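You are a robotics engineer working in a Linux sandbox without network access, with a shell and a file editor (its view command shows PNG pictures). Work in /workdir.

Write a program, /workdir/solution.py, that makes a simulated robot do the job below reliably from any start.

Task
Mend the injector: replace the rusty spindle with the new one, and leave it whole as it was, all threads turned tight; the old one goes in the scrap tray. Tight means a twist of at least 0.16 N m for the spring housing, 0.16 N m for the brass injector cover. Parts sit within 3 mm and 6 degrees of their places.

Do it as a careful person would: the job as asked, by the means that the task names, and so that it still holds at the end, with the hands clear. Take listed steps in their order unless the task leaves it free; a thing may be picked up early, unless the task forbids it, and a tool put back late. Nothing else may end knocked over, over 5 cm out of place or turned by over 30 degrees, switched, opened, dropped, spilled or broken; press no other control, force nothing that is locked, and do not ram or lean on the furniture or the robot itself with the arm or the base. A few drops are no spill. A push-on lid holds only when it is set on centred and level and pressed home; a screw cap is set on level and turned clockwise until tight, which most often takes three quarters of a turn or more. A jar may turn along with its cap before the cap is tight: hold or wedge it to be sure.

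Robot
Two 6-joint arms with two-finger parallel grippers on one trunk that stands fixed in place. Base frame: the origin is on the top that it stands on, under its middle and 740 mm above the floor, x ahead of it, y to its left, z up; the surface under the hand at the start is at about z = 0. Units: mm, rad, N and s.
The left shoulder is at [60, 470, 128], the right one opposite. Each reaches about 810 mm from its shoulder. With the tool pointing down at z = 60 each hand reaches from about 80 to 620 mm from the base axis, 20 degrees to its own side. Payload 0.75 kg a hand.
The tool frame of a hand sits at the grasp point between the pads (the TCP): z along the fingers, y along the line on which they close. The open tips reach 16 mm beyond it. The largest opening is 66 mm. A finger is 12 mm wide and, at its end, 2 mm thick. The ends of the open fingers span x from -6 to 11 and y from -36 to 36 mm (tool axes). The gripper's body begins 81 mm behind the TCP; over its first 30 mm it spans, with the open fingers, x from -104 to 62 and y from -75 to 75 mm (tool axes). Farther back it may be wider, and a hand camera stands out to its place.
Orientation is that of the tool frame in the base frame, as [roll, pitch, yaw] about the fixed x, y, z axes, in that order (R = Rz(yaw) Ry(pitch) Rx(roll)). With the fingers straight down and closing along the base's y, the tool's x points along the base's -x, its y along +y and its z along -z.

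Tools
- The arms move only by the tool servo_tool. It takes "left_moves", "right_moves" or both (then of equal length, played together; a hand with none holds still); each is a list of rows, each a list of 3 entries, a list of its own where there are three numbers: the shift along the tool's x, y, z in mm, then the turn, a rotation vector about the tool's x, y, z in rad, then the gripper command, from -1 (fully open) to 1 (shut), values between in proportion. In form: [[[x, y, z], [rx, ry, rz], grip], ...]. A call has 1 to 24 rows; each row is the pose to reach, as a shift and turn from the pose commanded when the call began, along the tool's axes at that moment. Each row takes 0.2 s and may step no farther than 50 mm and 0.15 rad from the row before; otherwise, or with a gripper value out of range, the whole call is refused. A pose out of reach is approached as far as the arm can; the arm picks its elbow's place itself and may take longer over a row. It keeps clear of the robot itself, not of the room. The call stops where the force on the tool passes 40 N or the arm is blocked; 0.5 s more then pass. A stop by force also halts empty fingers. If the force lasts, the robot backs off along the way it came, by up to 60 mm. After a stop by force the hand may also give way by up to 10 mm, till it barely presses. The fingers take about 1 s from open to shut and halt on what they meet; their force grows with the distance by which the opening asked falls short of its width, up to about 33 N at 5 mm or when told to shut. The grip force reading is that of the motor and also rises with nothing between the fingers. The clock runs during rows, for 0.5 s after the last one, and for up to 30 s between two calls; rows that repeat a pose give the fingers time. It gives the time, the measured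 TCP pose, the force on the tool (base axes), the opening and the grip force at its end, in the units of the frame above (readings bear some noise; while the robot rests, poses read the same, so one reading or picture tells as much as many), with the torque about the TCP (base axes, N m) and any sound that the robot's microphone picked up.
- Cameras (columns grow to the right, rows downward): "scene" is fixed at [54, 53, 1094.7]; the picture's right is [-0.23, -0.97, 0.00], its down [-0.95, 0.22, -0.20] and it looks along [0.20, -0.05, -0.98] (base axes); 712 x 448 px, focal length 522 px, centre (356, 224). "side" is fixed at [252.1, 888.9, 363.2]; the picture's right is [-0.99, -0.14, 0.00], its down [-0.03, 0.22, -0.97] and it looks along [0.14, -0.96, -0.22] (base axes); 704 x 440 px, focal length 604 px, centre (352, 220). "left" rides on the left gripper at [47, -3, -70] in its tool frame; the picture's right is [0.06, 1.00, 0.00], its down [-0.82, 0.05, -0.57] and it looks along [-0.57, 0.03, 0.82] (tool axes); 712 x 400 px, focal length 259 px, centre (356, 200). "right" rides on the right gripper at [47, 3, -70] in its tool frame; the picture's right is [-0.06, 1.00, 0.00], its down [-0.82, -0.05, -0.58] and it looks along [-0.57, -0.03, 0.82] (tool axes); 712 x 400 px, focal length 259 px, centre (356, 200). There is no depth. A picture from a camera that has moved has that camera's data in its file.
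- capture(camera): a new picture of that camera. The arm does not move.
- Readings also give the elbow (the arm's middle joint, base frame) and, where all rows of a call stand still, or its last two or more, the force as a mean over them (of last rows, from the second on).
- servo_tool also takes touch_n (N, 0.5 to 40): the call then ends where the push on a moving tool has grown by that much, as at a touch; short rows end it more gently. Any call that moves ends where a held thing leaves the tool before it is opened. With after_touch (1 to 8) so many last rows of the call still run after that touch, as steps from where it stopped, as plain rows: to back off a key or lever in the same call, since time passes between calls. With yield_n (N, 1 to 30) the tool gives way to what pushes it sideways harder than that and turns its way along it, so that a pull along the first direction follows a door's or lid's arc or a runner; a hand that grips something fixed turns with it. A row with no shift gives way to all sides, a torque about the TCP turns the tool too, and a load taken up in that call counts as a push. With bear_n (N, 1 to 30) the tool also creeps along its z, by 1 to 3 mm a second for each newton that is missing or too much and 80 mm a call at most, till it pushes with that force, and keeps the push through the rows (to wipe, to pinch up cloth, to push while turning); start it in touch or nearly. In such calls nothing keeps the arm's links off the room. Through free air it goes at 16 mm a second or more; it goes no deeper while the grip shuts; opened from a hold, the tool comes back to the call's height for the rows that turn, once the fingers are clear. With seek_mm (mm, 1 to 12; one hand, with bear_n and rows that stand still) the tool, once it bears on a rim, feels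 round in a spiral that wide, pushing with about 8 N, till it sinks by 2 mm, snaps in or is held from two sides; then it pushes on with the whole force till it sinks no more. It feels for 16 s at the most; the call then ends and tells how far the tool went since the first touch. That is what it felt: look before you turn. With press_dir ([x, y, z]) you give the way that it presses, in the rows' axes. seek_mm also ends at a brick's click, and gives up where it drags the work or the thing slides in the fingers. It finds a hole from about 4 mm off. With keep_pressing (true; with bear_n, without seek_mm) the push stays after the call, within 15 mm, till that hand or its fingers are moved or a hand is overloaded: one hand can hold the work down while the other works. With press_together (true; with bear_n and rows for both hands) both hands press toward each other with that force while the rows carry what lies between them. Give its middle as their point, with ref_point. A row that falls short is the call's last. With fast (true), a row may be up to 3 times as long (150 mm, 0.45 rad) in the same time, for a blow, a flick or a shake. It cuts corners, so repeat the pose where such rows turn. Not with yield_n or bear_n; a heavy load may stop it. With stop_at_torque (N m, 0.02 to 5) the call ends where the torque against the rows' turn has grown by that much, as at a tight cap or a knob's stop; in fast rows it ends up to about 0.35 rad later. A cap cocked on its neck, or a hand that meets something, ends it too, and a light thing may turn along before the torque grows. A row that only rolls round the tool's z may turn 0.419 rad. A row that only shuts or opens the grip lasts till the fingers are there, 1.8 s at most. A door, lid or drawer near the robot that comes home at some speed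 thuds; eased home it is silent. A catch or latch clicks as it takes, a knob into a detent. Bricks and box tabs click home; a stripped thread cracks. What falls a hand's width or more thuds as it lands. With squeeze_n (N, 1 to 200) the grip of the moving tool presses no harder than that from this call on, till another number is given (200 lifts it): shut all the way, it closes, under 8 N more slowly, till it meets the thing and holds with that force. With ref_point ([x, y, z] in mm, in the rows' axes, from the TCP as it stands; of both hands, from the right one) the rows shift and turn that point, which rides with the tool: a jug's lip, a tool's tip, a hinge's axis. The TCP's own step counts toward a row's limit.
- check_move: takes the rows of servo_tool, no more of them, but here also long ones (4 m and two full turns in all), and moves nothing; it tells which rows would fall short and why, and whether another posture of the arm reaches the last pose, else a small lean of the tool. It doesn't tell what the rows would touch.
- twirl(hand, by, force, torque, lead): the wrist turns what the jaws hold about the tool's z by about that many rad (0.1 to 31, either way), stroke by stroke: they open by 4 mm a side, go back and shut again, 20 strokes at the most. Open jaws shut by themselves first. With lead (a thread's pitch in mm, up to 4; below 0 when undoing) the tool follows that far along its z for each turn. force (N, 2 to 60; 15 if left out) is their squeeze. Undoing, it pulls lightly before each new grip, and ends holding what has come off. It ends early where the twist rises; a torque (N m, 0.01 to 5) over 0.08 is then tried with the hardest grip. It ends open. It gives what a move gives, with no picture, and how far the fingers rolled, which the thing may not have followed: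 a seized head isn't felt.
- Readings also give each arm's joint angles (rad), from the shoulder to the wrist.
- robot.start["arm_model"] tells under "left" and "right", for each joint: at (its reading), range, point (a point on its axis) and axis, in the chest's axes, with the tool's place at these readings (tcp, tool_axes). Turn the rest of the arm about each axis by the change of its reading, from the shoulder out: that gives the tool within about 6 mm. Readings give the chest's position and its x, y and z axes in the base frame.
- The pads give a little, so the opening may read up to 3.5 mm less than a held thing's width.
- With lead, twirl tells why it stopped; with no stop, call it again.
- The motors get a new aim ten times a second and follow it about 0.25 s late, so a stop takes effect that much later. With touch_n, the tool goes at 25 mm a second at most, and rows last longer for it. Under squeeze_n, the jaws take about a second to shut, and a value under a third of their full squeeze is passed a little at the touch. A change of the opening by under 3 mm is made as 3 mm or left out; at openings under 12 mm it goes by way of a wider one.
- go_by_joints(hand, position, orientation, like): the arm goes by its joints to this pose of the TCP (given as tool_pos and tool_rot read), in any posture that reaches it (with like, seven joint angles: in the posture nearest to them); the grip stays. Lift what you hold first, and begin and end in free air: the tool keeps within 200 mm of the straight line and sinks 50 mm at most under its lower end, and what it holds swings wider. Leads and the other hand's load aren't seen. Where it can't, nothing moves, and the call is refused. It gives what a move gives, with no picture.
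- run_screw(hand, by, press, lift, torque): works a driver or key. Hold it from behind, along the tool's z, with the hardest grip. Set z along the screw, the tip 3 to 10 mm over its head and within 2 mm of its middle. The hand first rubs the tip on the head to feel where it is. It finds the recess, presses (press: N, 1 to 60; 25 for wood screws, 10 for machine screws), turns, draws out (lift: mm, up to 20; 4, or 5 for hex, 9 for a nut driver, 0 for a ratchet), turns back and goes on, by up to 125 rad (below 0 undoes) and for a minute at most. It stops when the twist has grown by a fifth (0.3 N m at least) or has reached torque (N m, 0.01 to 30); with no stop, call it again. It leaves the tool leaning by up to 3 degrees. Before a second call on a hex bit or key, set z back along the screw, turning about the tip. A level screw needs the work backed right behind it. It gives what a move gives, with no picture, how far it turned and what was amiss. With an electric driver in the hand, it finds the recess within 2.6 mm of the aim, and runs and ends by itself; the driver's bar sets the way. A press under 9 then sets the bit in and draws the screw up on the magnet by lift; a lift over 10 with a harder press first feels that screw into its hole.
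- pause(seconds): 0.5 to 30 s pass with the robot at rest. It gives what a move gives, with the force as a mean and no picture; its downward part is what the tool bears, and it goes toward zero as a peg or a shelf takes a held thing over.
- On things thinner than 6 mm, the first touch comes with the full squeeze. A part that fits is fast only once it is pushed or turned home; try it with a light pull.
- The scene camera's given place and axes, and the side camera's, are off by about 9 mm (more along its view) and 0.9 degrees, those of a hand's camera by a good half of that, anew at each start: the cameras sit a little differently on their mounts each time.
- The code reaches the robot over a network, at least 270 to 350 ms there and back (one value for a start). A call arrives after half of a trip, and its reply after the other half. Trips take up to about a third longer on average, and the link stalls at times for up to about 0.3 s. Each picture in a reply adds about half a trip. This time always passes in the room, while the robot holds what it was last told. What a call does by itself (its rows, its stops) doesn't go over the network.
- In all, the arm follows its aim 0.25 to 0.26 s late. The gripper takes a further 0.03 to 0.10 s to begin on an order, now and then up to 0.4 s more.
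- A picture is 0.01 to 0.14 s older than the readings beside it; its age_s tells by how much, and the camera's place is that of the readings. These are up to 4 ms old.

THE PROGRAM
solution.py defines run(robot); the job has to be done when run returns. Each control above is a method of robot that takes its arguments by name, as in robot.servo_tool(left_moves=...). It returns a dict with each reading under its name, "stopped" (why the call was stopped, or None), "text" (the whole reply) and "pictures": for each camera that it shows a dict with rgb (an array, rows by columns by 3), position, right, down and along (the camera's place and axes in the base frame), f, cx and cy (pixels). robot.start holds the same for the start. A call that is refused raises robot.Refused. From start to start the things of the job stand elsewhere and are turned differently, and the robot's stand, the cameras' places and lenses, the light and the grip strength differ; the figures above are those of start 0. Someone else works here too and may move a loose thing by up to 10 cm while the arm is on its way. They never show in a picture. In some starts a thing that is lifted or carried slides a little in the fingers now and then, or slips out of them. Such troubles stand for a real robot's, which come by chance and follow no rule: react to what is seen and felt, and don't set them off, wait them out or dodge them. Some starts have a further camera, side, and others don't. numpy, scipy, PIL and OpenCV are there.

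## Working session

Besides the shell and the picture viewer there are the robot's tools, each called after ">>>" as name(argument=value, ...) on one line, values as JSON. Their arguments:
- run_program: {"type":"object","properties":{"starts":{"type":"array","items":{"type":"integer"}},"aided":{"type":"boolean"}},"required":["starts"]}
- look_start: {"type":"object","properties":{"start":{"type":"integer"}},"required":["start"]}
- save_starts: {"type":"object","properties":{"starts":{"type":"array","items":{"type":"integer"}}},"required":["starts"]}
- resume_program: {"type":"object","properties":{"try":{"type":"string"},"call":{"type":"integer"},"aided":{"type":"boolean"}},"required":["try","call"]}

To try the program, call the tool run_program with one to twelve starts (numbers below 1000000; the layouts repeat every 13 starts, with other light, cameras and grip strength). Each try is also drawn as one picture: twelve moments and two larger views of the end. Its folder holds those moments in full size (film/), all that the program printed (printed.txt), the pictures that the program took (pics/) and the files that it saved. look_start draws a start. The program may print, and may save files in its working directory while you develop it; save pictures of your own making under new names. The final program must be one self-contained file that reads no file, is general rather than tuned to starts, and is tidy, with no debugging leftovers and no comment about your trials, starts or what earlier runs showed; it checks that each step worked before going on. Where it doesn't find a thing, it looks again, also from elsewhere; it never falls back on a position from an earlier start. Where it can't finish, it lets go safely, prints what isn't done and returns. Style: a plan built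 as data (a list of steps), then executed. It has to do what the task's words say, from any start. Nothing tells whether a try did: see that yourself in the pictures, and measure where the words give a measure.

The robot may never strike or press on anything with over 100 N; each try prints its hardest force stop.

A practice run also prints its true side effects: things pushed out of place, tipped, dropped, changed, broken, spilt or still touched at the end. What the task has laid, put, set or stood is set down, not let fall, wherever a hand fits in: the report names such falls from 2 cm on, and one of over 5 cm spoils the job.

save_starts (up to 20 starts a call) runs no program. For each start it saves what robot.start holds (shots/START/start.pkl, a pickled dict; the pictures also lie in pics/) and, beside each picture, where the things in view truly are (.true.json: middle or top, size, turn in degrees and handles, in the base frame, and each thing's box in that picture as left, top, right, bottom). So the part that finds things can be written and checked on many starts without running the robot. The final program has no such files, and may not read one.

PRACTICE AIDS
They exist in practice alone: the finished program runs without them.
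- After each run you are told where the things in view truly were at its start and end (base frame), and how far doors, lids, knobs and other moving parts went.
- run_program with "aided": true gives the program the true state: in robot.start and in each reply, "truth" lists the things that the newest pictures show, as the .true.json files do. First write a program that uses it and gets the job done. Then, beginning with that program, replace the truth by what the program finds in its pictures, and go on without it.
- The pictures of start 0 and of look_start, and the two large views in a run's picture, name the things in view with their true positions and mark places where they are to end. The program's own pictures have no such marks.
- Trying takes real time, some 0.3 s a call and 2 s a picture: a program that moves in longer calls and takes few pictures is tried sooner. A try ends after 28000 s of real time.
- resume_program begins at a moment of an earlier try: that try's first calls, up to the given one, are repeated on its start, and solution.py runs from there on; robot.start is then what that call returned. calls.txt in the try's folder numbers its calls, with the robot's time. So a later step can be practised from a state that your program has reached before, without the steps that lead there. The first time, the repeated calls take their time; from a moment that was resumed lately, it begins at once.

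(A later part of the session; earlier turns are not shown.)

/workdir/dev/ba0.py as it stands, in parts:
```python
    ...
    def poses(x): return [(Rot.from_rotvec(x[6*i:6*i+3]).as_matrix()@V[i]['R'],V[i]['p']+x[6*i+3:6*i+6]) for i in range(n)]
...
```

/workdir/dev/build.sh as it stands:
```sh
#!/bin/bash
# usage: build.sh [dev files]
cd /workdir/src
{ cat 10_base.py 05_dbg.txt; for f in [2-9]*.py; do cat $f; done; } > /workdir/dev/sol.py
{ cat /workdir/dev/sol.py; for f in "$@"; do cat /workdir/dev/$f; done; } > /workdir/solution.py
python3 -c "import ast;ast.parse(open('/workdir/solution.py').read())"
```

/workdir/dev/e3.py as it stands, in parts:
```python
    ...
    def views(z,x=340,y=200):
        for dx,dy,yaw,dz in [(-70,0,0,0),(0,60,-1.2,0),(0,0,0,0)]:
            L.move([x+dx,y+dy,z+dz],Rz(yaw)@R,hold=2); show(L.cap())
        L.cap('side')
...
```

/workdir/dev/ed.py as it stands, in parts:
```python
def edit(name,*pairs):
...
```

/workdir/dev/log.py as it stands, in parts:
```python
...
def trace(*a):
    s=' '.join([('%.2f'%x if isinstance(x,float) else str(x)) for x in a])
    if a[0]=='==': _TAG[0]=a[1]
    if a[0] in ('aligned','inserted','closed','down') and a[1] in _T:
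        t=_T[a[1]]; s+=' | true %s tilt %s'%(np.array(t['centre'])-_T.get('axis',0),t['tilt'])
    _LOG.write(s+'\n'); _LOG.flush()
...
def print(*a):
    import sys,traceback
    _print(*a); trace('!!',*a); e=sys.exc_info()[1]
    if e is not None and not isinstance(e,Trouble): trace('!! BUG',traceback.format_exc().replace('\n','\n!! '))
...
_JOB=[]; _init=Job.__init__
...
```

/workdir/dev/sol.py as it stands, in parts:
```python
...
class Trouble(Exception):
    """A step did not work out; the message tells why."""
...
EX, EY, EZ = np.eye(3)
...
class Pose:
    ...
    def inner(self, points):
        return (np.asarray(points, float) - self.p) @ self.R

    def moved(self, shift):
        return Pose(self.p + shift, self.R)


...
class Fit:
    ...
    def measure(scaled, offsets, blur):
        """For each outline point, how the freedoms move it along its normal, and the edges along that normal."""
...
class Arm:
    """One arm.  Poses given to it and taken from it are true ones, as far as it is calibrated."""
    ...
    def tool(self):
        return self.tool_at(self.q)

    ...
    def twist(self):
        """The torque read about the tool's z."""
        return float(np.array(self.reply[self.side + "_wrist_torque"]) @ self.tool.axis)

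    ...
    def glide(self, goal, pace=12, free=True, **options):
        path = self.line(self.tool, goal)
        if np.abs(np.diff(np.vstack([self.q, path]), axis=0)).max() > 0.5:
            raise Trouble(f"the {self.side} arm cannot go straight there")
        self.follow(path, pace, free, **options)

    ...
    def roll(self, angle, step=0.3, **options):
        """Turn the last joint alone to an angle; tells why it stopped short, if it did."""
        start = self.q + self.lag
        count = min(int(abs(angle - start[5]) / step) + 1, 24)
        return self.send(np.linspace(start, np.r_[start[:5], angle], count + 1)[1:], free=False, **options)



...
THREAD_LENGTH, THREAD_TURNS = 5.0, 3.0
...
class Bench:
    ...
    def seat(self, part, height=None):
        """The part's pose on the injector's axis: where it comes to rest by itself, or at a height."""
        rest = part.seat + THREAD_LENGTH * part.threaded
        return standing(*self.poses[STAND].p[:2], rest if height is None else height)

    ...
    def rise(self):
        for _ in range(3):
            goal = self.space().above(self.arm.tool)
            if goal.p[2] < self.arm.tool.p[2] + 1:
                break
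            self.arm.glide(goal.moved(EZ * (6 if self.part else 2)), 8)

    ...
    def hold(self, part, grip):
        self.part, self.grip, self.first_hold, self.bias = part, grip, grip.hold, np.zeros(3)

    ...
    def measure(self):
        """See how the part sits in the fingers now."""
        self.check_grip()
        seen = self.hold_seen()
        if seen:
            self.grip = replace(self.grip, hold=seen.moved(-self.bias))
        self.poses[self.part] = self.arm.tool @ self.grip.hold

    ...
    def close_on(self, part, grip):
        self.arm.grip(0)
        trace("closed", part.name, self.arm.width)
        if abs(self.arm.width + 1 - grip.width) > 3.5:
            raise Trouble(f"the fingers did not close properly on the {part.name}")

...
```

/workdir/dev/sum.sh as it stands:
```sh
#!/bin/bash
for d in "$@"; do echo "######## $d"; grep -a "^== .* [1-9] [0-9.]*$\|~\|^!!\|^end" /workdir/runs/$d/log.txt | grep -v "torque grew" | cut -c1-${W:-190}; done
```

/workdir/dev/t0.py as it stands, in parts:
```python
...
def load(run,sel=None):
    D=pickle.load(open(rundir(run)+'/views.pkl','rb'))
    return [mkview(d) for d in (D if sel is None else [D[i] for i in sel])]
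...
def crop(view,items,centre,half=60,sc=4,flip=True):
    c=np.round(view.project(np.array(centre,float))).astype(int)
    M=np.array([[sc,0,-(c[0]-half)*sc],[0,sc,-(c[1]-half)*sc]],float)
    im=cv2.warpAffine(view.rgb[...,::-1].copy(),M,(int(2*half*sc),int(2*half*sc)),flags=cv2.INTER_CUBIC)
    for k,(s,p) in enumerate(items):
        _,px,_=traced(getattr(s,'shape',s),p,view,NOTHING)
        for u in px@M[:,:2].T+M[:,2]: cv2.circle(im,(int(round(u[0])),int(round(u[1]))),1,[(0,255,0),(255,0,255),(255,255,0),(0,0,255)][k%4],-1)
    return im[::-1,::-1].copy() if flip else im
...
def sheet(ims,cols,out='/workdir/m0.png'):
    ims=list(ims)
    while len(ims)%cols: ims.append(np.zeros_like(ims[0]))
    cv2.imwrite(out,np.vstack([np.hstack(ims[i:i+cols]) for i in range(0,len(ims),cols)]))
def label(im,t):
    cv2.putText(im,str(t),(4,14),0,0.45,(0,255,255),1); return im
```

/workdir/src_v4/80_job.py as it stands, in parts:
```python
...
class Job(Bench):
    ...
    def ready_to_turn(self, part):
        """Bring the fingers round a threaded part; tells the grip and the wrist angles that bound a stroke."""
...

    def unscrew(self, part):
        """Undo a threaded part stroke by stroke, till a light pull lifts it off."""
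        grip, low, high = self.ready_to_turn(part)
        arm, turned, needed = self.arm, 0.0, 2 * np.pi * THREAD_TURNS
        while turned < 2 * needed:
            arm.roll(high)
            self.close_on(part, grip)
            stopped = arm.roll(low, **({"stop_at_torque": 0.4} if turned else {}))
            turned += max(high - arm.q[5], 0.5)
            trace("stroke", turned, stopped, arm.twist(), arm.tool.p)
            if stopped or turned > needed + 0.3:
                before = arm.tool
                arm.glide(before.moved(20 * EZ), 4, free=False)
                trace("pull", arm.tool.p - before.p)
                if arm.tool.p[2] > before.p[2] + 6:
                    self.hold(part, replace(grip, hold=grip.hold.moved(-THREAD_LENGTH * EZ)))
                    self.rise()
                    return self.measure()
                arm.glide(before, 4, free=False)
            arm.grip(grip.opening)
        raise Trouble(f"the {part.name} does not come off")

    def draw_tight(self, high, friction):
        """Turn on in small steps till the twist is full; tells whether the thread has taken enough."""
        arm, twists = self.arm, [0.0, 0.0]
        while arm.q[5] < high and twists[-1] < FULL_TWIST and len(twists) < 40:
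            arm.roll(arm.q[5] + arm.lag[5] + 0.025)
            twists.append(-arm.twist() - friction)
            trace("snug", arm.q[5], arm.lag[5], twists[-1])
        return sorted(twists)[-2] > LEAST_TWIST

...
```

>>> resume_program(try="033_start84", call=169, aided=true)

```text
start 84: the program ran to its end; ended at 410 s after 10 calls; force stops 0; side effects: inj cover is still touched; picture: runs/035_start84/film.png
truly, at the start (base frame, mm): new spindle middle [96.0, -139.0, 10.0], turned 114.0 degrees; brass injector cover middle [240.0, 200.0, 114.0], turned -90.0 degrees; scrap tray top [315.0, 52.0, 4.0], turned 72.0 degrees; leaflet middle [552.0, 183.0, 133.0], turned -85.0 degrees; scrap tray middle [315.0, 52.0, 14.0], turned 72.0 degrees
truly, at the end (base frame, mm): new spindle middle [367.0, 192.0, 10.0], turned -168.0 degrees; brass injector cover middle [240.0, 200.0, 119.0], turned 34.0 degrees; scrap tray top [315.0, 52.0, 4.0], turned 72.0 degrees; scrap tray middle [315.0, 52.0, 14.0], turned 72.0 degrees; spindle block middle [136.0, 2.0, 15.0], turned -72.0 degrees; leaflet middle [552.0, 183.0, 133.0], turned -85.0 degrees
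start 394.1 [241.6, 199.1, 139.8] [3.142, -0.023, 0.647] [-0.2, 0.2, 7.0] [0.02, 0.08, 0.04] 47.4 30.0 [0.995, -0.063, 0.0, 1.944, -0.024, 1.262, -1.494]  ([240.0, 200.0, 119.0], 32.0, 0)
roll 395.4 [241.9, 199.5, 139.7] [3.134, -0.03, 0.892] [1.0, 1.3, 0.1] [0.09, 0.13, -0.68] 47.1 28.8 [0.998, -0.063, 0.0, 1.944, -0.033, 1.262, -1.243]  ([240.0, 200.0, 119.0], 34.0, 0)
roll 396.7 [244.3, 205.2, 139.3] [3.134, -0.042, 1.194] [-1.8, 14.2, 3.8] [-0.17, -0.13, -0.71] 46.7 27.4 [0.986, -0.063, 0.0, 1.944, -0.042, 1.278, -0.951]  ([240.0, 200.0, 119.0], 34.0, 0)
roll 398.5 [242.6, 207.1, 139.1] [3.127, -0.051, 1.491] [-2.8, 14.0, 11.4] [0.1, 0.3, -0.81] 45.3 29.4 [0.99, -0.063, 0.0, 1.946, -0.044, 1.29, -0.649]  ([240.0, 200.0, 119.0], 34.0, 0)
roll 400.2 [239.1, 210.7, 138.6] [3.122, -0.059, 1.808] [-9.0, 20.3, 10.7] [0.34, 0.23, -0.6] 43.0 29.0 [0.99, -0.065, 0.0, 1.953, -0.04, 1.306, -0.333]  ([240.0, 200.0, 119.0], 34.0, 0)
roll 402.1 [235.4, 210.2, 137.9] [3.115, -0.056, 2.087] [-14.5, 27.1, 14.2] [-0.35, 0.35, -0.83] 43.0 28.7 [0.997, -0.066, 0.0, 1.957, -0.031, 1.307, -0.051]  ([240.0, 200.0, 119.0], 34.0, 0)
roll 403.4 [232.9, 207.2, 137.4] [3.108, -0.042, 2.393] [-14.0, 16.7, 7.3] [0.35, 0.24, -0.61] 43.5 29.6 [1.002, -0.066, 0.0, 1.957, -0.023, 1.3, 0.258]  ([240.0, 200.0, 119.0], 34.0, 0)
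roll 404.8 [229.4, 205.4, 137.3] [3.107, -0.036, 2.684] [-19.7, 17.9, 4.3] [-0.07, -0.05, -0.7] 42.6 27.3 [1.009, -0.066, 0.0, 1.958, -0.01, 1.3, 0.553]  ([240.0, 200.0, 119.0], 34.0, 0)
roll 406.5 [226.1, 201.6, 137.3] [3.111, -0.03, 2.993] [-18.2, 12.8, 8.3] [0.07, 0.31, -0.54] 41.4 26.0 [1.014, -0.066, 0.0, 1.958, 0.003, 1.293, 0.866]  ([240.0, 200.0, 119.0], 34.0, 0)
roll 407.9 [226.3, 196.9, 137.1] [3.122, -0.016, -2.981] [-15.5, 3.4, -0.4] [-0.18, 0.23, -0.27] 41.4 26.5 [1.019, -0.066, 0.0, 1.958, 0.009, 1.274, 1.176]  ([240.0, 200.0, 119.0], 34.0, 0)
roll 409.7 [224.0, 191.4, 137.1] [3.131, -0.016, -2.699] [-17.5, -7.9, -0.6] [0.43, -0.24, -0.52] 39.8 28.0 [1.028, -0.063, 0.0, 1.953, 0.017, 1.262, 1.466]  ([240.0, 200.0, 119.0], 34.0, 0)
```

```bash
cd /workdir; cat > solution.py <<'EOF'
import numpy as np
def show(tag,r):
    t=[x for x in r.get('truth',[]) if x['name']=='brass injector cover' and 'centre' in x]
    print(tag,r['clock'],r['left_tool_pos'],r['left_ft_force'],r['left_wrist_torque'],r['left_grip_width'],r['left_grip_force'],(r['stopped'] or '')[:60],t and (t[0]['centre'],t[0]['yaw'],t[0]['tilt']))
def run(robot):
    show('start',robot.start)
    for k in range(16):
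        r=robot.servo_tool(left_moves=[[[0,0,-1.5],[0,0,0],1],[[0,0,-3],[0,0,0],1]]); show('pull',r)
        if r['stopped']: break
EOF
grep -ah "^pull" runs/0[23]*/log.txt | tr -d '[]' | awk '{print int($4)}' | sort -n | uniq -c
```

```text
      1 9
      2 10
      3 11
     16 12
     23 13
     24 14
     51 15
     36 16
     15 17
      6 18
```

>>> resume_program(try="033_start84", call=174, aided=true)

```text
start 84: the program ran to its end; ended at 427 s after 16 calls; force stops 0; side effects: inj cover is still touched; picture: runs/036_start84/film.png
truly, at the start (base frame, mm): new spindle middle [96.0, -139.0, 10.0], turned 114.0 degrees; brass injector cover middle [240.0, 200.0, 114.0], turned -90.0 degrees; scrap tray top [315.0, 52.0, 4.0], turned 72.0 degrees; leaflet middle [552.0, 183.0, 133.0], turned -85.0 degrees; scrap tray middle [315.0, 52.0, 14.0], turned 72.0 degrees
truly, at the end (base frame, mm): new spindle middle [367.0, 192.0, 10.0], turned -168.0 degrees; brass injector cover middle [240.0, 200.0, 119.0], turned 18.0 degrees; scrap tray top [315.0, 52.0, 4.0], turned 72.0 degrees; scrap tray middle [315.0, 52.0, 14.0], turned 72.0 degrees; spindle block middle [136.0, 2.0, 15.0], turned -72.0 degrees; leaflet middle [552.0, 183.0, 133.0], turned -85.0 degrees
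start 405.4 [243.0, 201.0, 137.6] [0.2, 0.7, 0.5] [0.0, -0.17, 0.05] 46.9 28.2 stopped in row 3 (left hand): the torque grew by the amount  ([240.0, 200.0, 119.0], 22.0, 0)
pull 406.6 [243.0, 201.0, 137.6] [-0.8, 3.6, -7.3] [-0.36, -0.35, 0.04] 46.9 28.4  ([240.0, 200.0, 119.0], 22.0, 0)
pull 407.9 [242.9, 201.0, 137.7] [0.7, -0.2, -18.5] [-0.29, -0.32, 0.04] 46.9 28.0  ([240.0, 200.0, 119.0], 22.0, 0)
pull 409.2 [242.9, 200.8, 138.5] [2.1, 0.5, -18.9] [-0.34, -0.25, 0.06] 46.9 27.4  ([240.0, 200.0, 119.0], 21.0, 0)
pull 410.4 [243.2, 201.0, 139.9] [2.9, -3.6, -18.4] [-0.32, -0.28, 0.06] 46.7 27.9  ([240.0, 200.0, 119.0], 20.0, 0)
pull 411.7 [243.1, 200.9, 142.4] [3.2, -0.7, -19.5] [-0.37, -0.29, 0.07] 46.9 28.2  ([240.0, 200.0, 119.0], 19.0, 0)
pull 412.9 [243.2, 201.0, 144.2] [2.4, -0.5, -19.9] [-0.4, -0.36, 0.04] 46.9 28.7  ([240.0, 200.0, 119.0], 19.0, 0)
pull 414.3 [243.4, 200.9, 146.6] [2.2, 1.6, -20.8] [-0.4, -0.35, 0.03] 46.9 28.1  ([240.0, 200.0, 119.0], 19.0, 0)
pull 415.5 [243.4, 201.0, 148.5] [1.8, -1.0, -20.2] [-0.4, -0.38, 0.04] 46.9 27.8  ([240.0, 200.0, 119.0], 19.0, 0)
pull 416.8 [243.6, 200.9, 150.5] [4.1, -0.8, -20.6] [-0.41, -0.35, 0.01] 46.9 28.6  ([240.0, 200.0, 119.0], 19.0, 0)
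pull 418.1 [243.3, 201.0, 151.6] [4.9, -2.5, -21.1] [-0.42, -0.41, 0.07] 46.9 28.6  ([240.0, 200.0, 119.0], 19.0, 0)
pull 419.5 [243.5, 201.2, 154.3] [3.8, -1.7, -21.4] [-0.45, -0.37, 0.0] 46.9 28.1  ([240.0, 200.0, 119.0], 19.0, 0)
pull 420.8 [243.7, 201.0, 157.3] [3.5, -2.2, -21.2] [-0.44, -0.4, 0.01] 47.1 28.5  ([240.0, 200.0, 119.0], 19.0, 0)
pull 422.0 [243.6, 200.9, 159.1] [3.5, -1.5, -22.4] [-0.44, -0.41, 0.05] 46.9 28.6  ([240.0, 200.0, 119.0], 19.0, 0)
pull 423.4 [243.7, 201.1, 160.0] [3.3, 1.1, -38.4] [-0.75, -0.74, 0.02] 46.9 28.9  ([240.0, 200.0, 119.0], 18.0, 0)
pull 425.2 [243.5, 201.0, 161.6] [-0.9, 0.4, -2.6] [-0.15, -0.27, 0.03] 46.9 28.0  ([240.0, 200.0, 119.0], 18.0, 0)
pull 426.6 [243.5, 201.0, 161.7] [-1.2, 1.6, -13.5] [-0.44, -0.48, -0.02] 46.9 28.9  ([240.0, 200.0, 119.0], 18.0, 0)
```

```bash
cd /workdir/dev; cat > e_tmp.py <<'EOF'
from ed import edit
edit('80_job.py',
('    def unscrew(self, part):','    def draw_tight('),'''    def comes_off(self, part, grip):
        """Pull lightly at a threaded part and see whether it comes up.  If it stays, the fingers go back round it."""
        arm, before, rest = self.arm, self.arm.tool, self.seat(part)
        arm.glide(before.moved(20 * EZ), 4, free=False)
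        trace("pull", arm.tool.p - before.p)
        self.hold(part, replace(grip, hold=grip.hold.moved(EZ * (before.inner(rest.p) - grip.hold.p))))
        self.measure()
        trace("lifted", self.poses[part].p - rest.p)
        if self.poses[part].p[2] > rest.p[2] + 5:
            self.rise()
            self.measure()
            return True
        self.part, self.poses[part] = None, rest
        arm.grip(grip.opening)
        arm.glide(before, 4)
        return False

    def unscrew(self, part):
        """Undo a threaded part stroke by stroke, till a light pull lifts it off."""
        grip, low, high = self.ready_to_turn(part)
        arm, turned, needed = self.arm, 0.0, 2 * np.pi * THREAD_TURNS
        loose = self.poses[part].p[2] > self.seat(part).p[2] - 1.5
        if loose:
            self.close_on(part, grip)
            if self.comes_off(part, grip):
                return
        while turned < 2 * needed:
            arm.roll(high)
            self.close_on(part, grip)
            stopped = arm.roll(low, **({"stop_at_torque": 0.4} if turned or loose else {}))
            turned += max(high - arm.q[5], 0.5)
            trace("stroke", turned, stopped, arm.twist(), arm.tool.p)
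            if (stopped or turned > needed + 0.3) and self.comes_off(part, grip):
                return
            arm.grip(grip.opening)
        raise Trouble(f"the {part.name} does not come off")

''')
EOF
python3 e_tmp.py; ./build.sh log.py; cd ..; sed -n '/== fit the new spindle 0/,/== fit the spring 0/p' runs/033_start50/log.txt | grep -av "notice" | cut -c1-200
```

```text
== fit the new spindle 0 650.10
   [view 73]
   [view 74]
   [view 75]
refit new spindle [243.13  32.47  16.25] [ 0.12 -0.03  0.35] 0.64 948
  way left 6.00 6.26 [-1.06  0.33  1.88 -0.18  0.79  0.75]
   [view 76]
refit new spindle [243.08  33.13  16.25] [-0.05  0.65  0.01] 0.63 330
   [view 77]
refit new spindle [242.97  33.37  16.2 ] [-0.11  0.24 -0.05] 0.67 323
closed new spindle 8.80 | true [   1. -131.   10.] tilt 98
   [view 78]
measure new spindle [-51.46   0.01  14.16] [-0.02 -1.25 -0.26] [0.72, 0.72, 0.72, 0.72, 0.72, 0.72] 174
bias new spindle [-0.38  0.02  0.52] [-0.6  -0.41  0.37]
   [view 79]
measure new spindle [-51.21  -0.07  13.48] [-0.01 -0.4  -0.08] [0.72, 0.72, 0.72, 0.72, 0.72, 0.72] 176
!! Trouble in the step 'fit the new spindle': the hand has no room to place the new spindle
== fit the new spindle 1 710.10
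   [view 80]
measure new spindle [-51.09  -0.    13.35] [-0.    0.07 -0.08] [0.75, 0.75, 0.75, 0.75, 0.75, 0.75] 176
down new spindle [ 0.23 -1.12  0.37] | true [ 101. -103.   10.] tilt 98
   [view 81]
refit new spindle [346.88  60.83  16.27] [ 0.83 -0.82 -0.  ] 0.62 338
   [view 82]
   [view 83]
   [view 84]
refit new spindle [347.11  60.37  15.97] [ 0.24 -0.45 -0.3 ] 0.66 964
  way left 5.41 6.74 [-0.78  0.37  1.85 -0.4   0.72  1.08]
   [view 85]
refit new spindle [346.71  60.82  15.95] [-0.41  0.44 -0.02] 0.74 323
   [view 86]
refit new spindle [346.69  61.42  15.87] [-0.02  0.61 -0.07] 0.75 317
closed new spindle 8.80 | true [ 102. -104.   10.] tilt 98
   [view 87]
measure new spindle [-49.27  -0.53  23.03] [ 0.06 -0.67  0.29] [0.71, 0.71, 0.71, 0.71, 0.71, 0.72] 168
bias new spindle [-0.02  0.    0.03] [ 0.43 -0.02  0.35]
   [view 88]
measure new spindle [-49.18  -0.28  23.04] [-0.07  0.15 -0.33] [0.76, 0.76, 0.76, 0.76, 0.76, 0.76] 168
   [view 89]
measure new spindle [-48.42   0.16  23.15] [-0.09  1.2  -0.43] [0.66, 0.66, 0.66, 0.66, 0.66, 0.66] 162
   [view 90]
measure new spindle [-48.51  -0.3   23.17] [ 0.07 -0.11  0.3 ] [0.69, 0.69, 0.69, 0.7, 0.69, 0.69] 169
aligned new spindle [-0.28  0.23 32.81] | true [ -1.  -2. 134.] tilt 0
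  want 81.00 [ 1.14  0.38 80.07]
  want 71.00 [ 0.68  0.56 71.09]
   ~reply 821.10 stopped in row 8 (left hand): the force on the tool changed by as much as was asked; the commanded pose now lies on the row's line, as far along as the tool got ["stopped in row 8 (le
   ~reply 823.70 stopped in row 8 (left hand): the force on the tool changed by as much as was asked; the commanded pose now lies on the row's line, as far along as the tool got ["stopped in row 8 (le
   [view 91]
measure new spindle [-47.64   0.38  17.68] [-0.16 -3.06 -0.66] [0.72, 0.72, 0.71, 0.72, 0.72, 0.72] 112
inserted new spindle [0.1  2.35 3.67] [ 0.01 -0.02  1.  ] | true [  0.  -1. 104.] tilt 3
   [view 92]
   [view 93]
   [view 94]
refit new spindle [244.97 199.82  64.59] [-0.16 -0.11  0.59] 0.73 785
== fit the spring 0 853.80
```

```bash
cd /workdir; for p in 030 033; do echo $p; grep -ah "^down" runs/${p}_*/log.txt | grep -v rusty | sed 's/.*\[\([^]]*\)\] | true \[\([^]]*\)\].*/\1 \2/' | awk '{printf "%.0f ", $3}'; echo; done; grep -a -B3 -A3 "~moved 371.50\|~moved 518.30" runs/033_start69/log.txt | cut -c1-200
```

```text
030
-1 -1 -1 -2 -1 -0 -2 1 -0 -0 -0 1 0 -2 -1 -0 -1 -0 -0 -0 -3 -1 1 1 -1 0 -1 -1 -1 -0 0 0 1 -0 2 0 -0 -1 0 
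033
-1 -0 0 -0 0 -1 -0 -0 -1 -0 1 1 5 -0 1 -1 0 -1 -1 -1 -1 -3 -1 -1 -1 1 -1 -1 0 -0 -1 -0 -1 -1 -0 -1 -1 -1 
   [view 38]
measure spring housing [-2.21  1.26 42.19] [ 0.02 -0.1   0.  ] [0.75, 0.75, 0.75, 0.74, 0.74, 0.75] 127
down spring housing [ 0.21 -0.8   1.11] | true [ 219. -201.   34.] tilt 0
   ~moved 371.50 spring housing [359.0, -1.0, 36.0] -> [360.0, -2.0, 32.0] 0 tool [356.53  -0.2   44.97]
   [view 39]
refit spring housing [357.66  -1.06  -0.02] [-0.31 -1.03 -0.02] 0.74 231
== set the collar aside 0 374.60
--
swung 0.56 0.44 (0.44, 0.56, 9)
measure blue pressure spring [ 2.65  1.39 25.88] [ 1.28 -7.41 -0.25] [0.56, 0.56, 0.56, 0.52, 0.55, 0.56] 152
down blue pressure spring [ 1.5  -1.92  4.75] | true [ 201. -280.   19.] tilt 4
   ~moved 518.30 blue pressure spring [340.0, -80.0, 19.0] -> [342.0, -82.0, 13.0] 0 tool [337.29 -77.8   30.29]
   [view 57]
refit blue pressure spring [339.18 -81.43  -0.04] [-0.08 -0.25 -0.04] 0.88 197
== draw the rusty spindle out 0 521.60
```

```bash
cd /workdir/dev; cat > drop2.py <<'EOF'

# ---- forced drops while lifting or lowering
_follow=Arm.follow; _DROP={}
def _fo(self,path,pace,free=True,**o):
    J=_JOB[0]
    if 'rng' not in _DROP: _DROP['rng']=np.random.default_rng(int(abs(self.robot.start['pictures']['scene']['position'][0])*1000)+int(self.robot.start['pictures']['scene']['rgb'].sum())+_SEED)
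    rng=_DROP['rng']; key=_TAG[0]
    if J.part and self is J.arm and not _DROP.get('busy'):
        if key not in _DROP:
            thr=key.startswith('unscrew')
            _DROP[key]=[0 if thr and rng.random()<0.5 else int(rng.choice([0,0,0,2,3])) if rng.random()<_P else -1,0]
        st=_DROP[key]; st[1]+=1
        if st[1]-1==st[0]:
            k=int(rng.integers(1,len(path)+1)); _DROP['busy']=1
            _follow(self,path[:k],pace,free)
            _DROP['busy']=0
            trace('   ~DROP',J.part.name,st[0],self.tool.p)
            self.grip(J.grip.width+12); self.opening=0
            raise Trouble('forced drop')
    return _follow(self,path,pace,free,**o)
Arm.follow=_fo
_P=0.2; _SEED=6
EOF
./build.sh log.py drop2.py
```

```text
(no output)
```

>>> run_program(starts=[84,89,90,91,92,93,94,95,96], aided=true)

```text
start 84: the program ran to its end; ended at 1774 s after 795 calls; force stops 0; side effects: none; picture: runs/037_start84/film.png
truly, at the start (base frame, mm): new spindle middle [96.0, -139.0, 10.0], turned 114.0 degrees; brass injector cover middle [240.0, 200.0, 114.0], turned -90.0 degrees; scrap tray top [315.0, 52.0, 4.0], turned 72.0 degrees; leaflet middle [552.0, 183.0, 133.0], turned -85.0 degrees; scrap tray middle [315.0, 52.0, 14.0], turned 72.0 degrees
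truly, at the end (base frame, mm): new spindle middle [240.0, 200.0, 102.0], turned -115.0 degrees; brass injector cover middle [240.0, 200.0, 114.0], turned 16.0 degrees; rusty spindle middle [313.0, 55.0, 14.0], turned -148.0 degrees; scrap tray top [315.0, 52.0, 4.0], turned 72.0 degrees
Trouble in the step 'unscrew the cover and set it aside': forced drop
Trouble in the step 'unscrew the spring housing and set it aside': forced drop
Trouble in the step 'fit the cover': forced drop
The injector is mended.

start 89: the program ran to its end; ended at 1455 s after 687 calls; force stops 0; side effects: none; picture: runs/037_start89/film.png
truly, at the start (base frame, mm): new spindle middle [242.0, 69.0, 10.0], turned 172.0 degrees; brass injector cover middle [240.0, 200.0, 114.0], turned -90.0 degrees; scrap tray top [330.0, -20.0, 4.0], turned -90.0 degrees; leaflet middle [465.0, 301.0, 133.0], turned -83.0 degrees; wax tin middle [627.0, -411.0, 23.0], turned -83.0 degrees
truly, at the end (base frame, mm): new spindle middle [240.0, 200.0, 102.0], turned 28.0 degrees; brass injector cover middle [240.0, 200.0, 114.0], turned -61.0 degrees; rusty spindle middle [335.0, -16.0, 14.0], turned -163.0 degrees; scrap tray top [330.0, -20.0, 4.0], turned -90.0 degrees; leaflet middle [465.0, 301.0, 133.0], turned -83.0 degrees; wax tin middle [627.0, -411.0, 23.0], turned -83.0 degrees
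Trouble in the step 'fit the new spindle': the hand has no room to place the new spindle
The injector is mended.

start 90: the program ran to its end; ended at 1997 s after 925 calls; force stops 0; side effects: none; picture: runs/037_start90/film.png
truly, at the start (base frame, mm): new spindle middle [146.0, 56.0, 10.0], turned -104.0 degrees; brass injector cover middle [340.0, 200.0, 114.0], turned -90.0 degrees; scrap tray top [430.0, -20.0, 4.0], turned -90.0 degrees; spindle block middle [244.0, 43.0, 15.0], turned -102.0 degrees; leaflet middle [633.0, 289.0, 133.0], turned -74.0 degrees; scrap tray middle [430.0, -20.0, 14.0], turned -90.0 degrees
truly, at the end (base frame, mm): new spindle middle [340.0, 200.0, 102.0], turned 23.0 degrees; brass injector cover middle [340.0, 200.0, 114.0], turned -9.0 degrees; rusty spindle middle [432.0, -14.0, 14.0], turned -27.0 degrees; scrap tray top [430.0, -20.0, 4.0], turned -90.0 degrees; steel wear strip middle [163.0, 680.0, 6.0], turned -102.0 degrees
Trouble in the step 'unscrew the cover and set it aside': forced drop
Trouble in the step 'unscrew the spring housing and set it aside': forced drop
Trouble in the step 'fit the new spindle': forced drop
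Trouble in the step 'fit the spring': forced drop
Trouble in the step 'fit the collar': forced drop
The injector is mended.

start 91: the program ran to its end; ended at 2656 s after 1082 calls; force stops 0; side effects: none; picture: runs/037_start91/film.png
truly, at the start (base frame, mm): new spindle middle [286.0, 129.0, 38.0], turned 158.0 degrees; brass injector cover middle [340.0, 200.0, 114.0], turned -90.0 degrees; scrap tray top [430.0, -20.0, 4.0], turned -90.0 degrees
truly, at the end (base frame, mm): new spindle middle [286.0, 129.0, 38.0], turned 158.0 degrees; spring housing middle [332.0, 211.0, 146.0], turned 30.0 degrees; brass injector cover middle [469.0, 250.0, 40.0], turned 34.0 degrees; scrap tray top [430.0, -20.0, 4.0], turned -90.0 degrees; steel wear strip middle [163.0, 680.0, 6.0], turned -102.0 degrees
Trouble in the step 'unscrew the cover and set it aside': forced drop
Trouble in the step 'unscrew the spring housing and set it aside': forced drop
Trouble in the step 'unscrew the spring housing and set it aside': the spring housing is nowhere to be seen
Trouble in the step 'unscrew the spring housing and set it aside': the spring housing is nowhere to be seen
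Trouble in the step 'unscrew the spring housing and set it aside': the spring housing is nowhere to be seen
Trouble in the step 'unscrew the spring housing and set it aside': the spring housing is nowhere to be seen
Trouble in the step 'unscrew the spring housing and set it aside': the spring housing is nowhere to be seen
Trouble in the step 'unscrew the spring housing and set it aside': the spring housing is nowhere to be seen
Trouble in the step 'unscrew the spring housing and set it aside': the spring housing is nowhere to be seen
Trouble in the step 'unscrew the spring housing and set it aside': the spring housing is nowhere to be seen
Trouble in the step 'unscrew the spring housing and set it aside': the spring housing is nowhere to be seen
Not done: unscrew the spring housing and set it aside; set the collar aside; set the spring aside; draw the rusty spindle out; lay the rusty spindle in the scrap tray; fit the new spindle; fit the spring; fit the collar; fit the spring housing; tighten the spring housing; fit the cover; tighten the cover

start 92: the program ran to its end; ended at 1991 s after 888 calls; force stops 0; side effects: none; picture: runs/037_start92/film.png
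truly, at the start (base frame, mm): new spindle middle [268.0, 126.0, 38.0], turned -62.0 degrees; brass injector cover middle [240.0, 200.0, 114.0], turned -90.0 degrees; scrap tray top [330.0, -20.0, 4.0], turned -90.0 degrees; leaflet middle [450.0, 304.0, 133.0], turned -76.0 degrees; steel wear strip middle [63.0, 680.0, 6.0], turned -102.0 degrees; wax tin middle [627.0, -411.0, 23.0], turned -83.0 degrees
truly, at the end (base frame, mm): new spindle middle [240.0, 200.0, 102.0], turned -93.0 degrees; brass injector cover middle [240.0, 200.0, 114.0], turned -34.0 degrees; rusty spindle middle [331.0, -18.0, 14.0], turned 24.0 degrees; scrap tray top [330.0, -20.0, 4.0], turned -90.0 degrees; leaflet middle [450.0, 304.0, 133.0], turned -76.0 degrees
Trouble in the step 'unscrew the spring housing and set it aside': forced drop
Trouble in the step 'set the collar aside': forced drop
Trouble in the step 'draw the rusty spindle out': forced drop
Trouble in the step 'lay the rusty spindle in the scrap tray': forced drop
Trouble in the step 'fit the collar': forced drop
Trouble in the step 'fit the cover': forced drop
The injector is mended.

start 93: the program ran to its end; ended at 1953 s after 908 calls; force stops 0; side effects: none; picture: runs/037_start93/film.png
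truly, at the start (base frame, mm): new spindle middle [109.0, 123.0, 38.0], turned 124.0 degrees; brass injector cover middle [140.0, 200.0, 114.0], turned -90.0 degrees; scrap tray top [230.0, -20.0, 4.0], turned -90.0 degrees; leaflet middle [436.0, 284.0, 133.0], turned -82.0 degrees; wax tin middle [527.0, -411.0, 23.0], turned -83.0 degrees; carton middle [540.0, -290.0, 45.0], turned -90.0 degrees
truly, at the end (base frame, mm): new spindle middle [140.0, 200.0, 102.0], turned 122.0 degrees; brass injector cover middle [140.0, 200.0, 114.0], turned -92.0 degrees; rusty spindle middle [265.0, -54.0, 21.0], turned 25.0 degrees; scrap tray top [230.0, -20.0, 4.0], turned -90.0 degrees; leaflet middle [436.0, 284.0, 133.0], turned -82.0 degrees; wax tin middle [527.0, -411.0, 23.0], turned -83.0 degrees
Trouble in the step 'unscrew the spring housing and set it aside': forced drop
Trouble in the step 'set the collar aside': the left arm was stopped: stopped in row 6 (left hand): the held thing left the tool; the commanded pose is now the measured one
Trouble in the step 'set the spring aside': forced drop
Trouble in the step 'lay the rusty spindle in the scrap tray': forced drop
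Trouble in the step 'fit the cover': forced drop
The injector is mended.

start 94: the program ran to its end; ended at 3400 s after 1480 calls; force stops 0; side effects: inj spindle old was dropped, not set down; picture: runs/037_start94/film.png
truly, at the start (base frame, mm): new spindle middle [156.0, 72.0, 38.0], turned 33.0 degrees; brass injector cover middle [140.0, 150.0, 114.0], turned -90.0 degrees; scrap tray top [230.0, -70.0, 4.0], turned -90.0 degrees; leaflet middle [386.0, 277.0, 133.0], turned -105.0 degrees; wax tin middle [527.0, -461.0, 23.0], turned -83.0 degrees; carton middle [540.0, -340.0, 45.0], turned -90.0 degrees
truly, at the end (base frame, mm): new spindle middle [140.0, 150.0, 102.0], turned 17.0 degrees; brass injector cover middle [140.0, 150.0, 114.0], turned -108.0 degrees; rusty spindle middle [257.0, -122.0, 22.0], turned -152.0 degrees; scrap tray top [230.0, -71.0, 4.0], turned -90.0 degrees; leaflet middle [386.0, 277.0, 133.0], turned -105.0 degrees; wax tin middle [527.0, -461.0, 23.0], turned -83.0 degrees
Trouble in the step 'unscrew the cover and set it aside': forced drop
Trouble in the step 'lay the rusty spindle in the scrap tray': forced drop
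Trouble in the step 'lay the rusty spindle in the scrap tray': the rusty spindle is nowhere to be seen
Trouble in the step 'lay the rusty spindle in the scrap tray': the rusty spindle is nowhere to be seen
Trouble in the step 'lay the rusty spindle in the scrap tray': the rusty spindle is nowhere to be seen
Trouble in the step 'lay the rusty spindle in the scrap tray': the rusty spindle is nowhere to be seen
Trouble in the step 'lay the rusty spindle in the scrap tray': the rusty spindle is nowhere to be seen
Trouble in the step 'lay the rusty spindle in the scrap tray': the rusty spindle is nowhere to be seen
Trouble in the step 'lay the rusty spindle in the scrap tray': the rusty spindle is nowhere to be seen
Trouble in the step 'lay the rusty spindle in the scrap tray': the rusty spindle is nowhere to be seen
Trouble in the step 'lay the rusty spindle in the scrap tray': the rusty spindle is nowhere to be seen
Trouble in the step 'fit the spring': forced drop
Trouble in the step 'fit the collar': forced drop
Not done: lay the rusty spindle in the scrap tray

start 95: the program ran to its end; ended at 1488 s after 707 calls; force stops 0; side effects: none; picture: runs/037_start95/film.png
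truly, at the start (base frame, mm): new spindle middle [142.0, 124.0, 38.0], turned -27.0 degrees; brass injector cover middle [140.0, 200.0, 114.0], turned -90.0 degrees; scrap tray top [230.0, -20.0, 4.0], turned -90.0 degrees; leaflet middle [320.0, 292.0, 133.0], turned -78.0 degrees; wax tin middle [527.0, -411.0, 23.0], turned -83.0 degrees; carton middle [540.0, -290.0, 45.0], turned -90.0 degrees
truly, at the end (base frame, mm): new spindle middle [140.0, 200.0, 102.0], turned -42.0 degrees; brass injector cover middle [140.0, 200.0, 114.0], turned -64.0 degrees; rusty spindle middle [239.0, -18.0, 14.0], turned 104.0 degrees; scrap tray top [230.0, -20.0, 4.0], turned -90.0 degrees; leaflet middle [320.0, 292.0, 133.0], turned -78.0 degrees; wax tin middle [527.0, -411.0, 23.0], turned -83.0 degrees; carton middle [540.0, -290.0, 45.0], turned -90.0 degrees
Trouble in the step 'unscrew the cover and set it aside': forced drop
Trouble in the step 'fit the spring': forced drop
Trouble in the step 'fit the spring': the blue pressure spring is no longer there
The injector is mended.

start 96: the program ran to its end; ended at 1991 s after 935 calls; force stops 0; side effects: none; picture: runs/037_start96/film.png
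truly, at the start (base frame, mm): new spindle middle [173.0, 71.0, 38.0], turned -168.0 degrees; brass injector cover middle [240.0, 200.0, 114.0], turned -90.0 degrees; scrap tray top [330.0, -20.0, 4.0], turned -90.0 degrees; leaflet middle [478.0, 310.0, 133.0], turned -77.0 degrees; spindle block middle [144.0, 61.0, 15.0], turned -68.0 degrees; wax tin middle [627.0, -411.0, 23.0], turned -83.0 degrees
truly, at the end (base frame, mm): new spindle middle [240.0, 200.0, 102.0], turned 101.0 degrees; brass injector cover middle [240.0, 200.0, 114.0], turned 46.0 degrees; rusty spindle middle [325.0, -16.0, 14.0], turned -134.0 degrees; scrap tray top [330.0, -20.0, 4.0], turned -90.0 degrees; leaflet middle [478.0, 310.0, 133.0], turned -77.0 degrees
Trouble in the step 'unscrew the cover and set it aside': forced drop
Trouble in the step 'set the collar aside': forced drop
Trouble in the step 'set the collar aside': the bronze spring collar is not where it was
Trouble in the step 'draw the rusty spindle out': forced drop
The injector is mended.
```

```bash
cd /workdir; W=170 dev/sum.sh 037_start91 037_start94 | grep -v "nowhere\|^== " ; sed -n '/== unscrew the spring housing and set it aside 0/,/== unscrew the spring housing and set it aside 2/p' runs/037_start91/log.txt | grep -av "notice\|stroke\|closed" | cut -c1-200 | head -60
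```

```text
######## 037_start91
   ~moved 211.90 brass injector cover [340.0, 200.0, 119.0] -> [339.0, 202.0, 129.0] 1 tool [345.79 206.31 141.87]
   ~DROP brass injector cover 0 [345.98 206.37 179.23]
!! Trouble in the step 'unscrew the cover and set it aside': forced drop
   ~moved 303.30 brass injector cover [340.0, 200.0, 119.0] -> [339.0, 202.0, 130.0] 1 tool [345.3  207.22 150.46]
   ~moved 424.80 spring housing [340.0, 200.0, 121.0] -> [339.0, 202.0, 134.0] 1 tool [345.29 206.8  143.39]
   ~DROP spring housing 0 [345.45 207.17 198.18]
!! Trouble in the step 'unscrew the spring housing and set it aside': forced drop
!! Not done: unscrew the spring housing and set it aside; set the collar aside; set the spring aside; draw the rusty spindle out; lay the rusty spindle in the scrap tray;
end 2655.70 1577.79 cpu 538.68 MB 417
######## 037_start94
   ~moved 217.70 brass injector cover [140.0, 149.0, 119.0] -> [139.0, 150.0, 133.0] 3 tool [127.84 139.3  151.86]
   ~DROP brass injector cover 0 [127.92 139.74 159.3 ]
!! Trouble in the step 'unscrew the cover and set it aside': forced drop
   ~moved 354.40 spring housing [138.0, 149.0, 122.0] -> [137.0, 150.0, 138.0] 5 tool [126.34 140.25 147.54]
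   ~reply 374.80 stopped in row 7 (left hand): the force on the tool changed by as much as was asked; the commanded pose now lies on the row's line, as far along as the t
   ~DROP rusty spindle 0 [226.85 -27.63 175.05]
   ~reply 549.70 None ['heard: thud']
!! Trouble in the step 'lay the rusty spindle in the scrap tray': forced drop
   ~DROP blue pressure spring 2 [132.11 144.05 169.33]
!! Trouble in the step 'fit the spring': forced drop
   ~DROP bronze spring collar 0 [122.12 268.37 108.92]
   ~reply 2811.00 None ['heard: thud']
!! Trouble in the step 'fit the collar': forced drop
!! Not done: lay the rusty spindle in the scrap tray
end 3400.00 1688.89 cpu 409.73 MB 415
== unscrew the spring housing and set it aside 0 326.90
   [view 47]
   [view 48]
   [view 49]
refit spring housing [345.91 205.94  84.01] [-0.01 -0.01  0.01] 0.70 694
   [view 50]
refit spring housing [346.28 205.89  84.03] [ 0.38 -0.05  0.02] 0.74 231
   [view 51]
refit spring housing [346.17 206.    84.16] [-0.11  0.11  0.13] 0.73 221
   ~moved 424.80 spring housing [340.0, 200.0, 121.0] -> [339.0, 202.0, 134.0] 1 tool [345.29 206.8  143.39]
pull [-0.77  1.43 12.88]
   [view 52]
measure spring housing [ 0.29  0.98 41.82] [ 0.08 -0.26 -0.  ] [0.77, 0.77, 0.77, 0.77, 0.77, 0.61] 124
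lifted [-2.07  1.81 12.6 ]
   ~DROP spring housing 0 [345.45 207.17 198.18]
!! Trouble in the step 'unscrew the spring housing and set it aside': forced drop
== unscrew the spring housing and set it aside 1 429.70
   [view 53]
   [view 54]
   [view 55]
   [view 56]
search spring housing [([461.0, 217.0, 31.0], 0.28, 0.25), ([384.0, 243.0, 18.0], 0.27, 0.23), ([318.0, 243.0, 18.0], 0.24, 0.1)]
   [view 57]
   [view 58]
   [view 59]
   [view 60]
   [view 61]
   [view 62]
   [view 63]
   [view 64]
   [view 65]
   [view 66]
   [view 67]
   [view 68]
search spring housing [([519.0, 26.0, 15.0], 0.31, 0.29), ([536.0, 75.0, 18.0], 0.19, 0.19), ([512.0, 37.0, 18.0], 0.28, 0.27)]
   [view 69]
   [view 70]
   [view 71]
   [view 72]
   [view 73]
   [view 74]
   [view 75]
   [view 76]
   [view 77]
   [view 78]
   [view 79]
search spring housing [([723.0, 703.0, 17.0], 0.49, 0.45), ([697.0, 736.0, 18.0], 0.56, 0.51), ([700.0, 719.0, 18.0], 0.57, 0.52)]
knurl 0.02 0.06
   [view 80]
   [view 81]
   [view 82]
   [view 83]
search spring housing [([703.0, 720.0, 16.0], 0.29, 0.28), ([708.0, 720.0, 16.0], 0.31, 0.3), ([686.0, 762.0, 18.0], 0.35, 0.34)]
search spring housing [([725.0, 723.0, 19.0], 0.45, 0.41), ([729.0, -395.0, 18.0], 0.35, 0.34), ([723.0, 703.0, 17.0], 0.49, 0.45)]
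knurl 0.01 0.01
   [view 84]
   [view 85]
   [view 86]
   [view 87]
search spring housing [([725.0, 708.0, 16.0], 0.36, 0.35), ([702.0, 720.0, 17.0], 0.4, 0.38), ([702.0, 721.0, 17.0], 0.42, 0.4)]
```

```bash
cd /workdir/dev; python3 - <<'EOF'
from t0 import *
V=load('037_start91',[53,54,55,56])
print(V[-1].truth['spring housing'])
ims=[label(crop(v,[],[340,205,125],half=80,sc=2.2),i) for i,v in zip(range(53,57),V)]
D=pickle.load(open('/workdir/runs/037_start94/views.pkl','rb'))
ids=[i for i,d in enumerate(D) if d['tag'].startswith('lay the rusty')]
print(ids[:30], D[ids[10]]['truth']['rusty spindle'])
ids=[i for i in ids if D[i]['clock']>550][:8]
V=load('037_start94',ids)
ims+=[label(crop(v,[],[245,-100,20],half=80,sc=2.2),i) for i,v in zip(ids,V)]
sheet(ims,4)
EOF
sed -n '/== lay the rusty spindle in the scrap tray 1/,/== lay the rusty spindle in the scrap tray 2/p' ../runs/037_start94/log.txt | grep -av "notice\|view" | cut -c1-200
```

```text
{'name': 'spring housing', 'centre': [332.0, 211.0, 146.0], 'size': [36.0, 36.0, 64.0], 'yaw': 30.0, 'tilt': 31, 'foot_top_z': [108.0, 183.0]}
[66, 67, 68, 69, 70, 71, 72, 73, 74, 75, 76, 77, 78, 79, 80, 81, 82, 83, 84, 85, 86, 87, 88, 89, 90, 91, 92, 93, 94, 95] {'name': 'rusty spindle', 'centre': [257.0, -122.0, 22.0], 'size': [20.0, 20.0, 75.0], 'yaw': -152.0, 'tilt': 112, 'foot_top_z': [-4.0, 49.0]}
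== lay the rusty spindle in the scrap tray 1 549.70
search rusty spindle [([211.0, -133.0, 11.0], 0.28, 0.26), ([258.0, -58.0, 10.0], 0.36, 0.0), ([193.0, -110.0, 11.0], 0.3, 0.29)]
search rusty spindle [([224.0, -131.0, 18.0], 0.23, 0.23), ([183.0, 275.0, 37.0], 0.32, 0.0), ([258.0, -58.0, 11.0], 0.27, 0.0)]
search rusty spindle [([179.0, -106.0, 11.0], 0.21, 0.21), ([221.0, -129.0, 17.0], 0.23, 0.23), ([258.0, -58.0, 11.0], 0.26, 0.0)]
calibrate 115 5833 0.36 [-15.81  -3.92  -0.09 -72.98 -23.36 -55.08   8.34  -6.27  -1.95   1.66   2.5   -2.9   -5.03  -0.1  -39.69  -5.61]
search rusty spindle [([224.0, -131.0, 18.0], 0.22, 0.22), ([180.0, 148.0, 21.0], 0.29, 0.19), ([258.0, -57.0, 11.0], 0.28, 0.0)]
!! Trouble in the step 'lay the rusty spindle in the scrap tray': the rusty spindle is nowhere to be seen
== lay the rusty spindle in the scrap tray 2 804.70
```

View /workdir/m0.png

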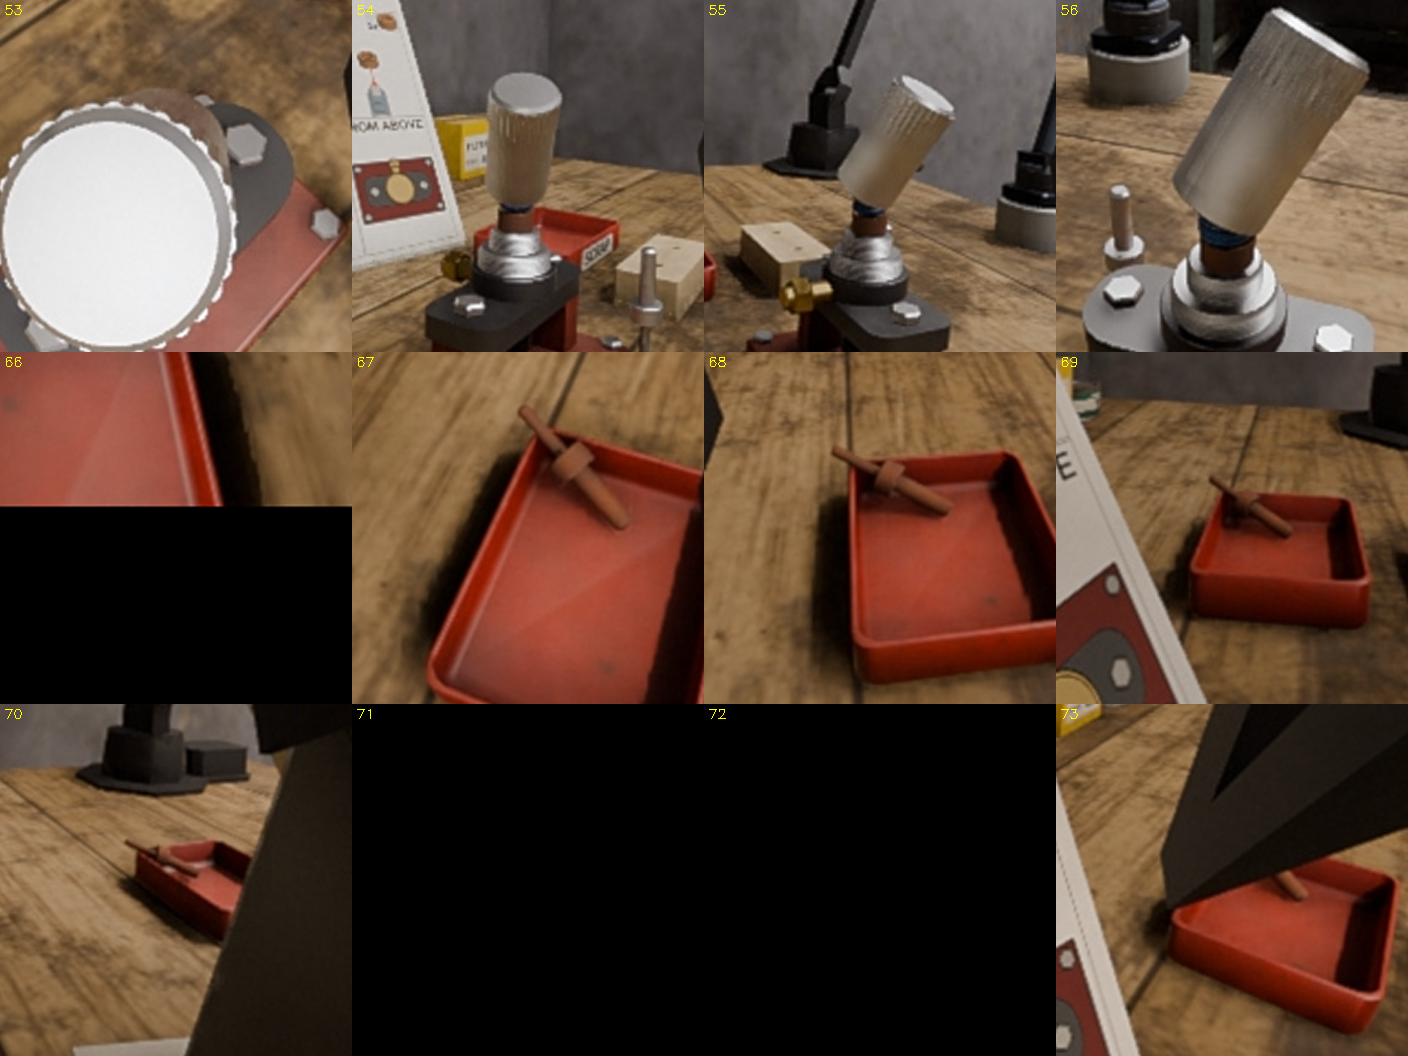

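```bash
cd /workdir; cat dev/slips.py | head -30; for f in runs/0[123]*/log.txt; do grep -a -n "held thing left\|has left the fingers" $f | grep -a "^[0-9]*:!!" | sed "s|^|$(basename $(dirname $f)) |" | cut -c1-150; done; ls -d runs/0[123]*/log.txt | wc -l
```

```text
import sys,re,numpy as np,glob
for d in sys.argv[1:]:
    last=None; tag=''
    for l in open(d+'/log.txt',errors='ignore'):
        if l.startswith('=='): tag=l.strip()
        if l.startswith('closed'): last=None
        m=re.match(r'measure (.*?) \[(.*?)\] \[(.*?)\] \[(.*?)\] (\d+)',l)
        if m:
            p=np.array(m[2].split(),float); r=np.array(m[3].split(),float); s=eval(m[4])
            if last is not None and last[0]==m[1] and (np.linalg.norm(p-last[1])>2.5 or np.abs(r).max()>4) or max(s)<0.45: print(d[-14:],tag,'|',m[1],(p-last[1]).round(1) if last else None,r,s,m[5])
            last=(m[1],p)
023_start25 255:!! Trouble in the step 'fit the new spindle': the left arm was stopped: stopped in row 7 (left hand): the held thing left the tool; th
023_start27 468:!! Trouble in the step 'fit the cover': the left arm was stopped: stopped in row 8 (left hand): the held thing left the tool; the comm
024_start39 607:!! Trouble in the step 'fit the collar': the left arm was stopped: stopped in row 10 (left hand): the held thing left the tool; the co
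027_start64 295:!! Trouble in the step 'fit the new spindle': the left arm was stopped: stopped in row 1 (left hand): the held thing left the tool; th
029_start67 492:!! Trouble in the step 'fit the cover': the left arm was stopped: stopped in row 5 (left hand): the held thing left the tool; the comm
030_start79 255:!! Trouble in the step 'fit the new spindle': the left arm was stopped: stopped in row 11 (left hand): the held thing left the tool; t
033_start84 101:!! Trouble in the step 'unscrew the cover and set it aside': the left arm was stopped: stopped in row 7 (left hand): the held thing le
033_start84 144:!! Trouble in the step 'unscrew the cover and set it aside': the left arm was stopped: stopped in row 6 (left hand): the held thing le
037_start93 152:!! Trouble in the step 'set the collar aside': the left arm was stopped: stopped in row 6 (left hand): the held thing left the tool; t
122
```

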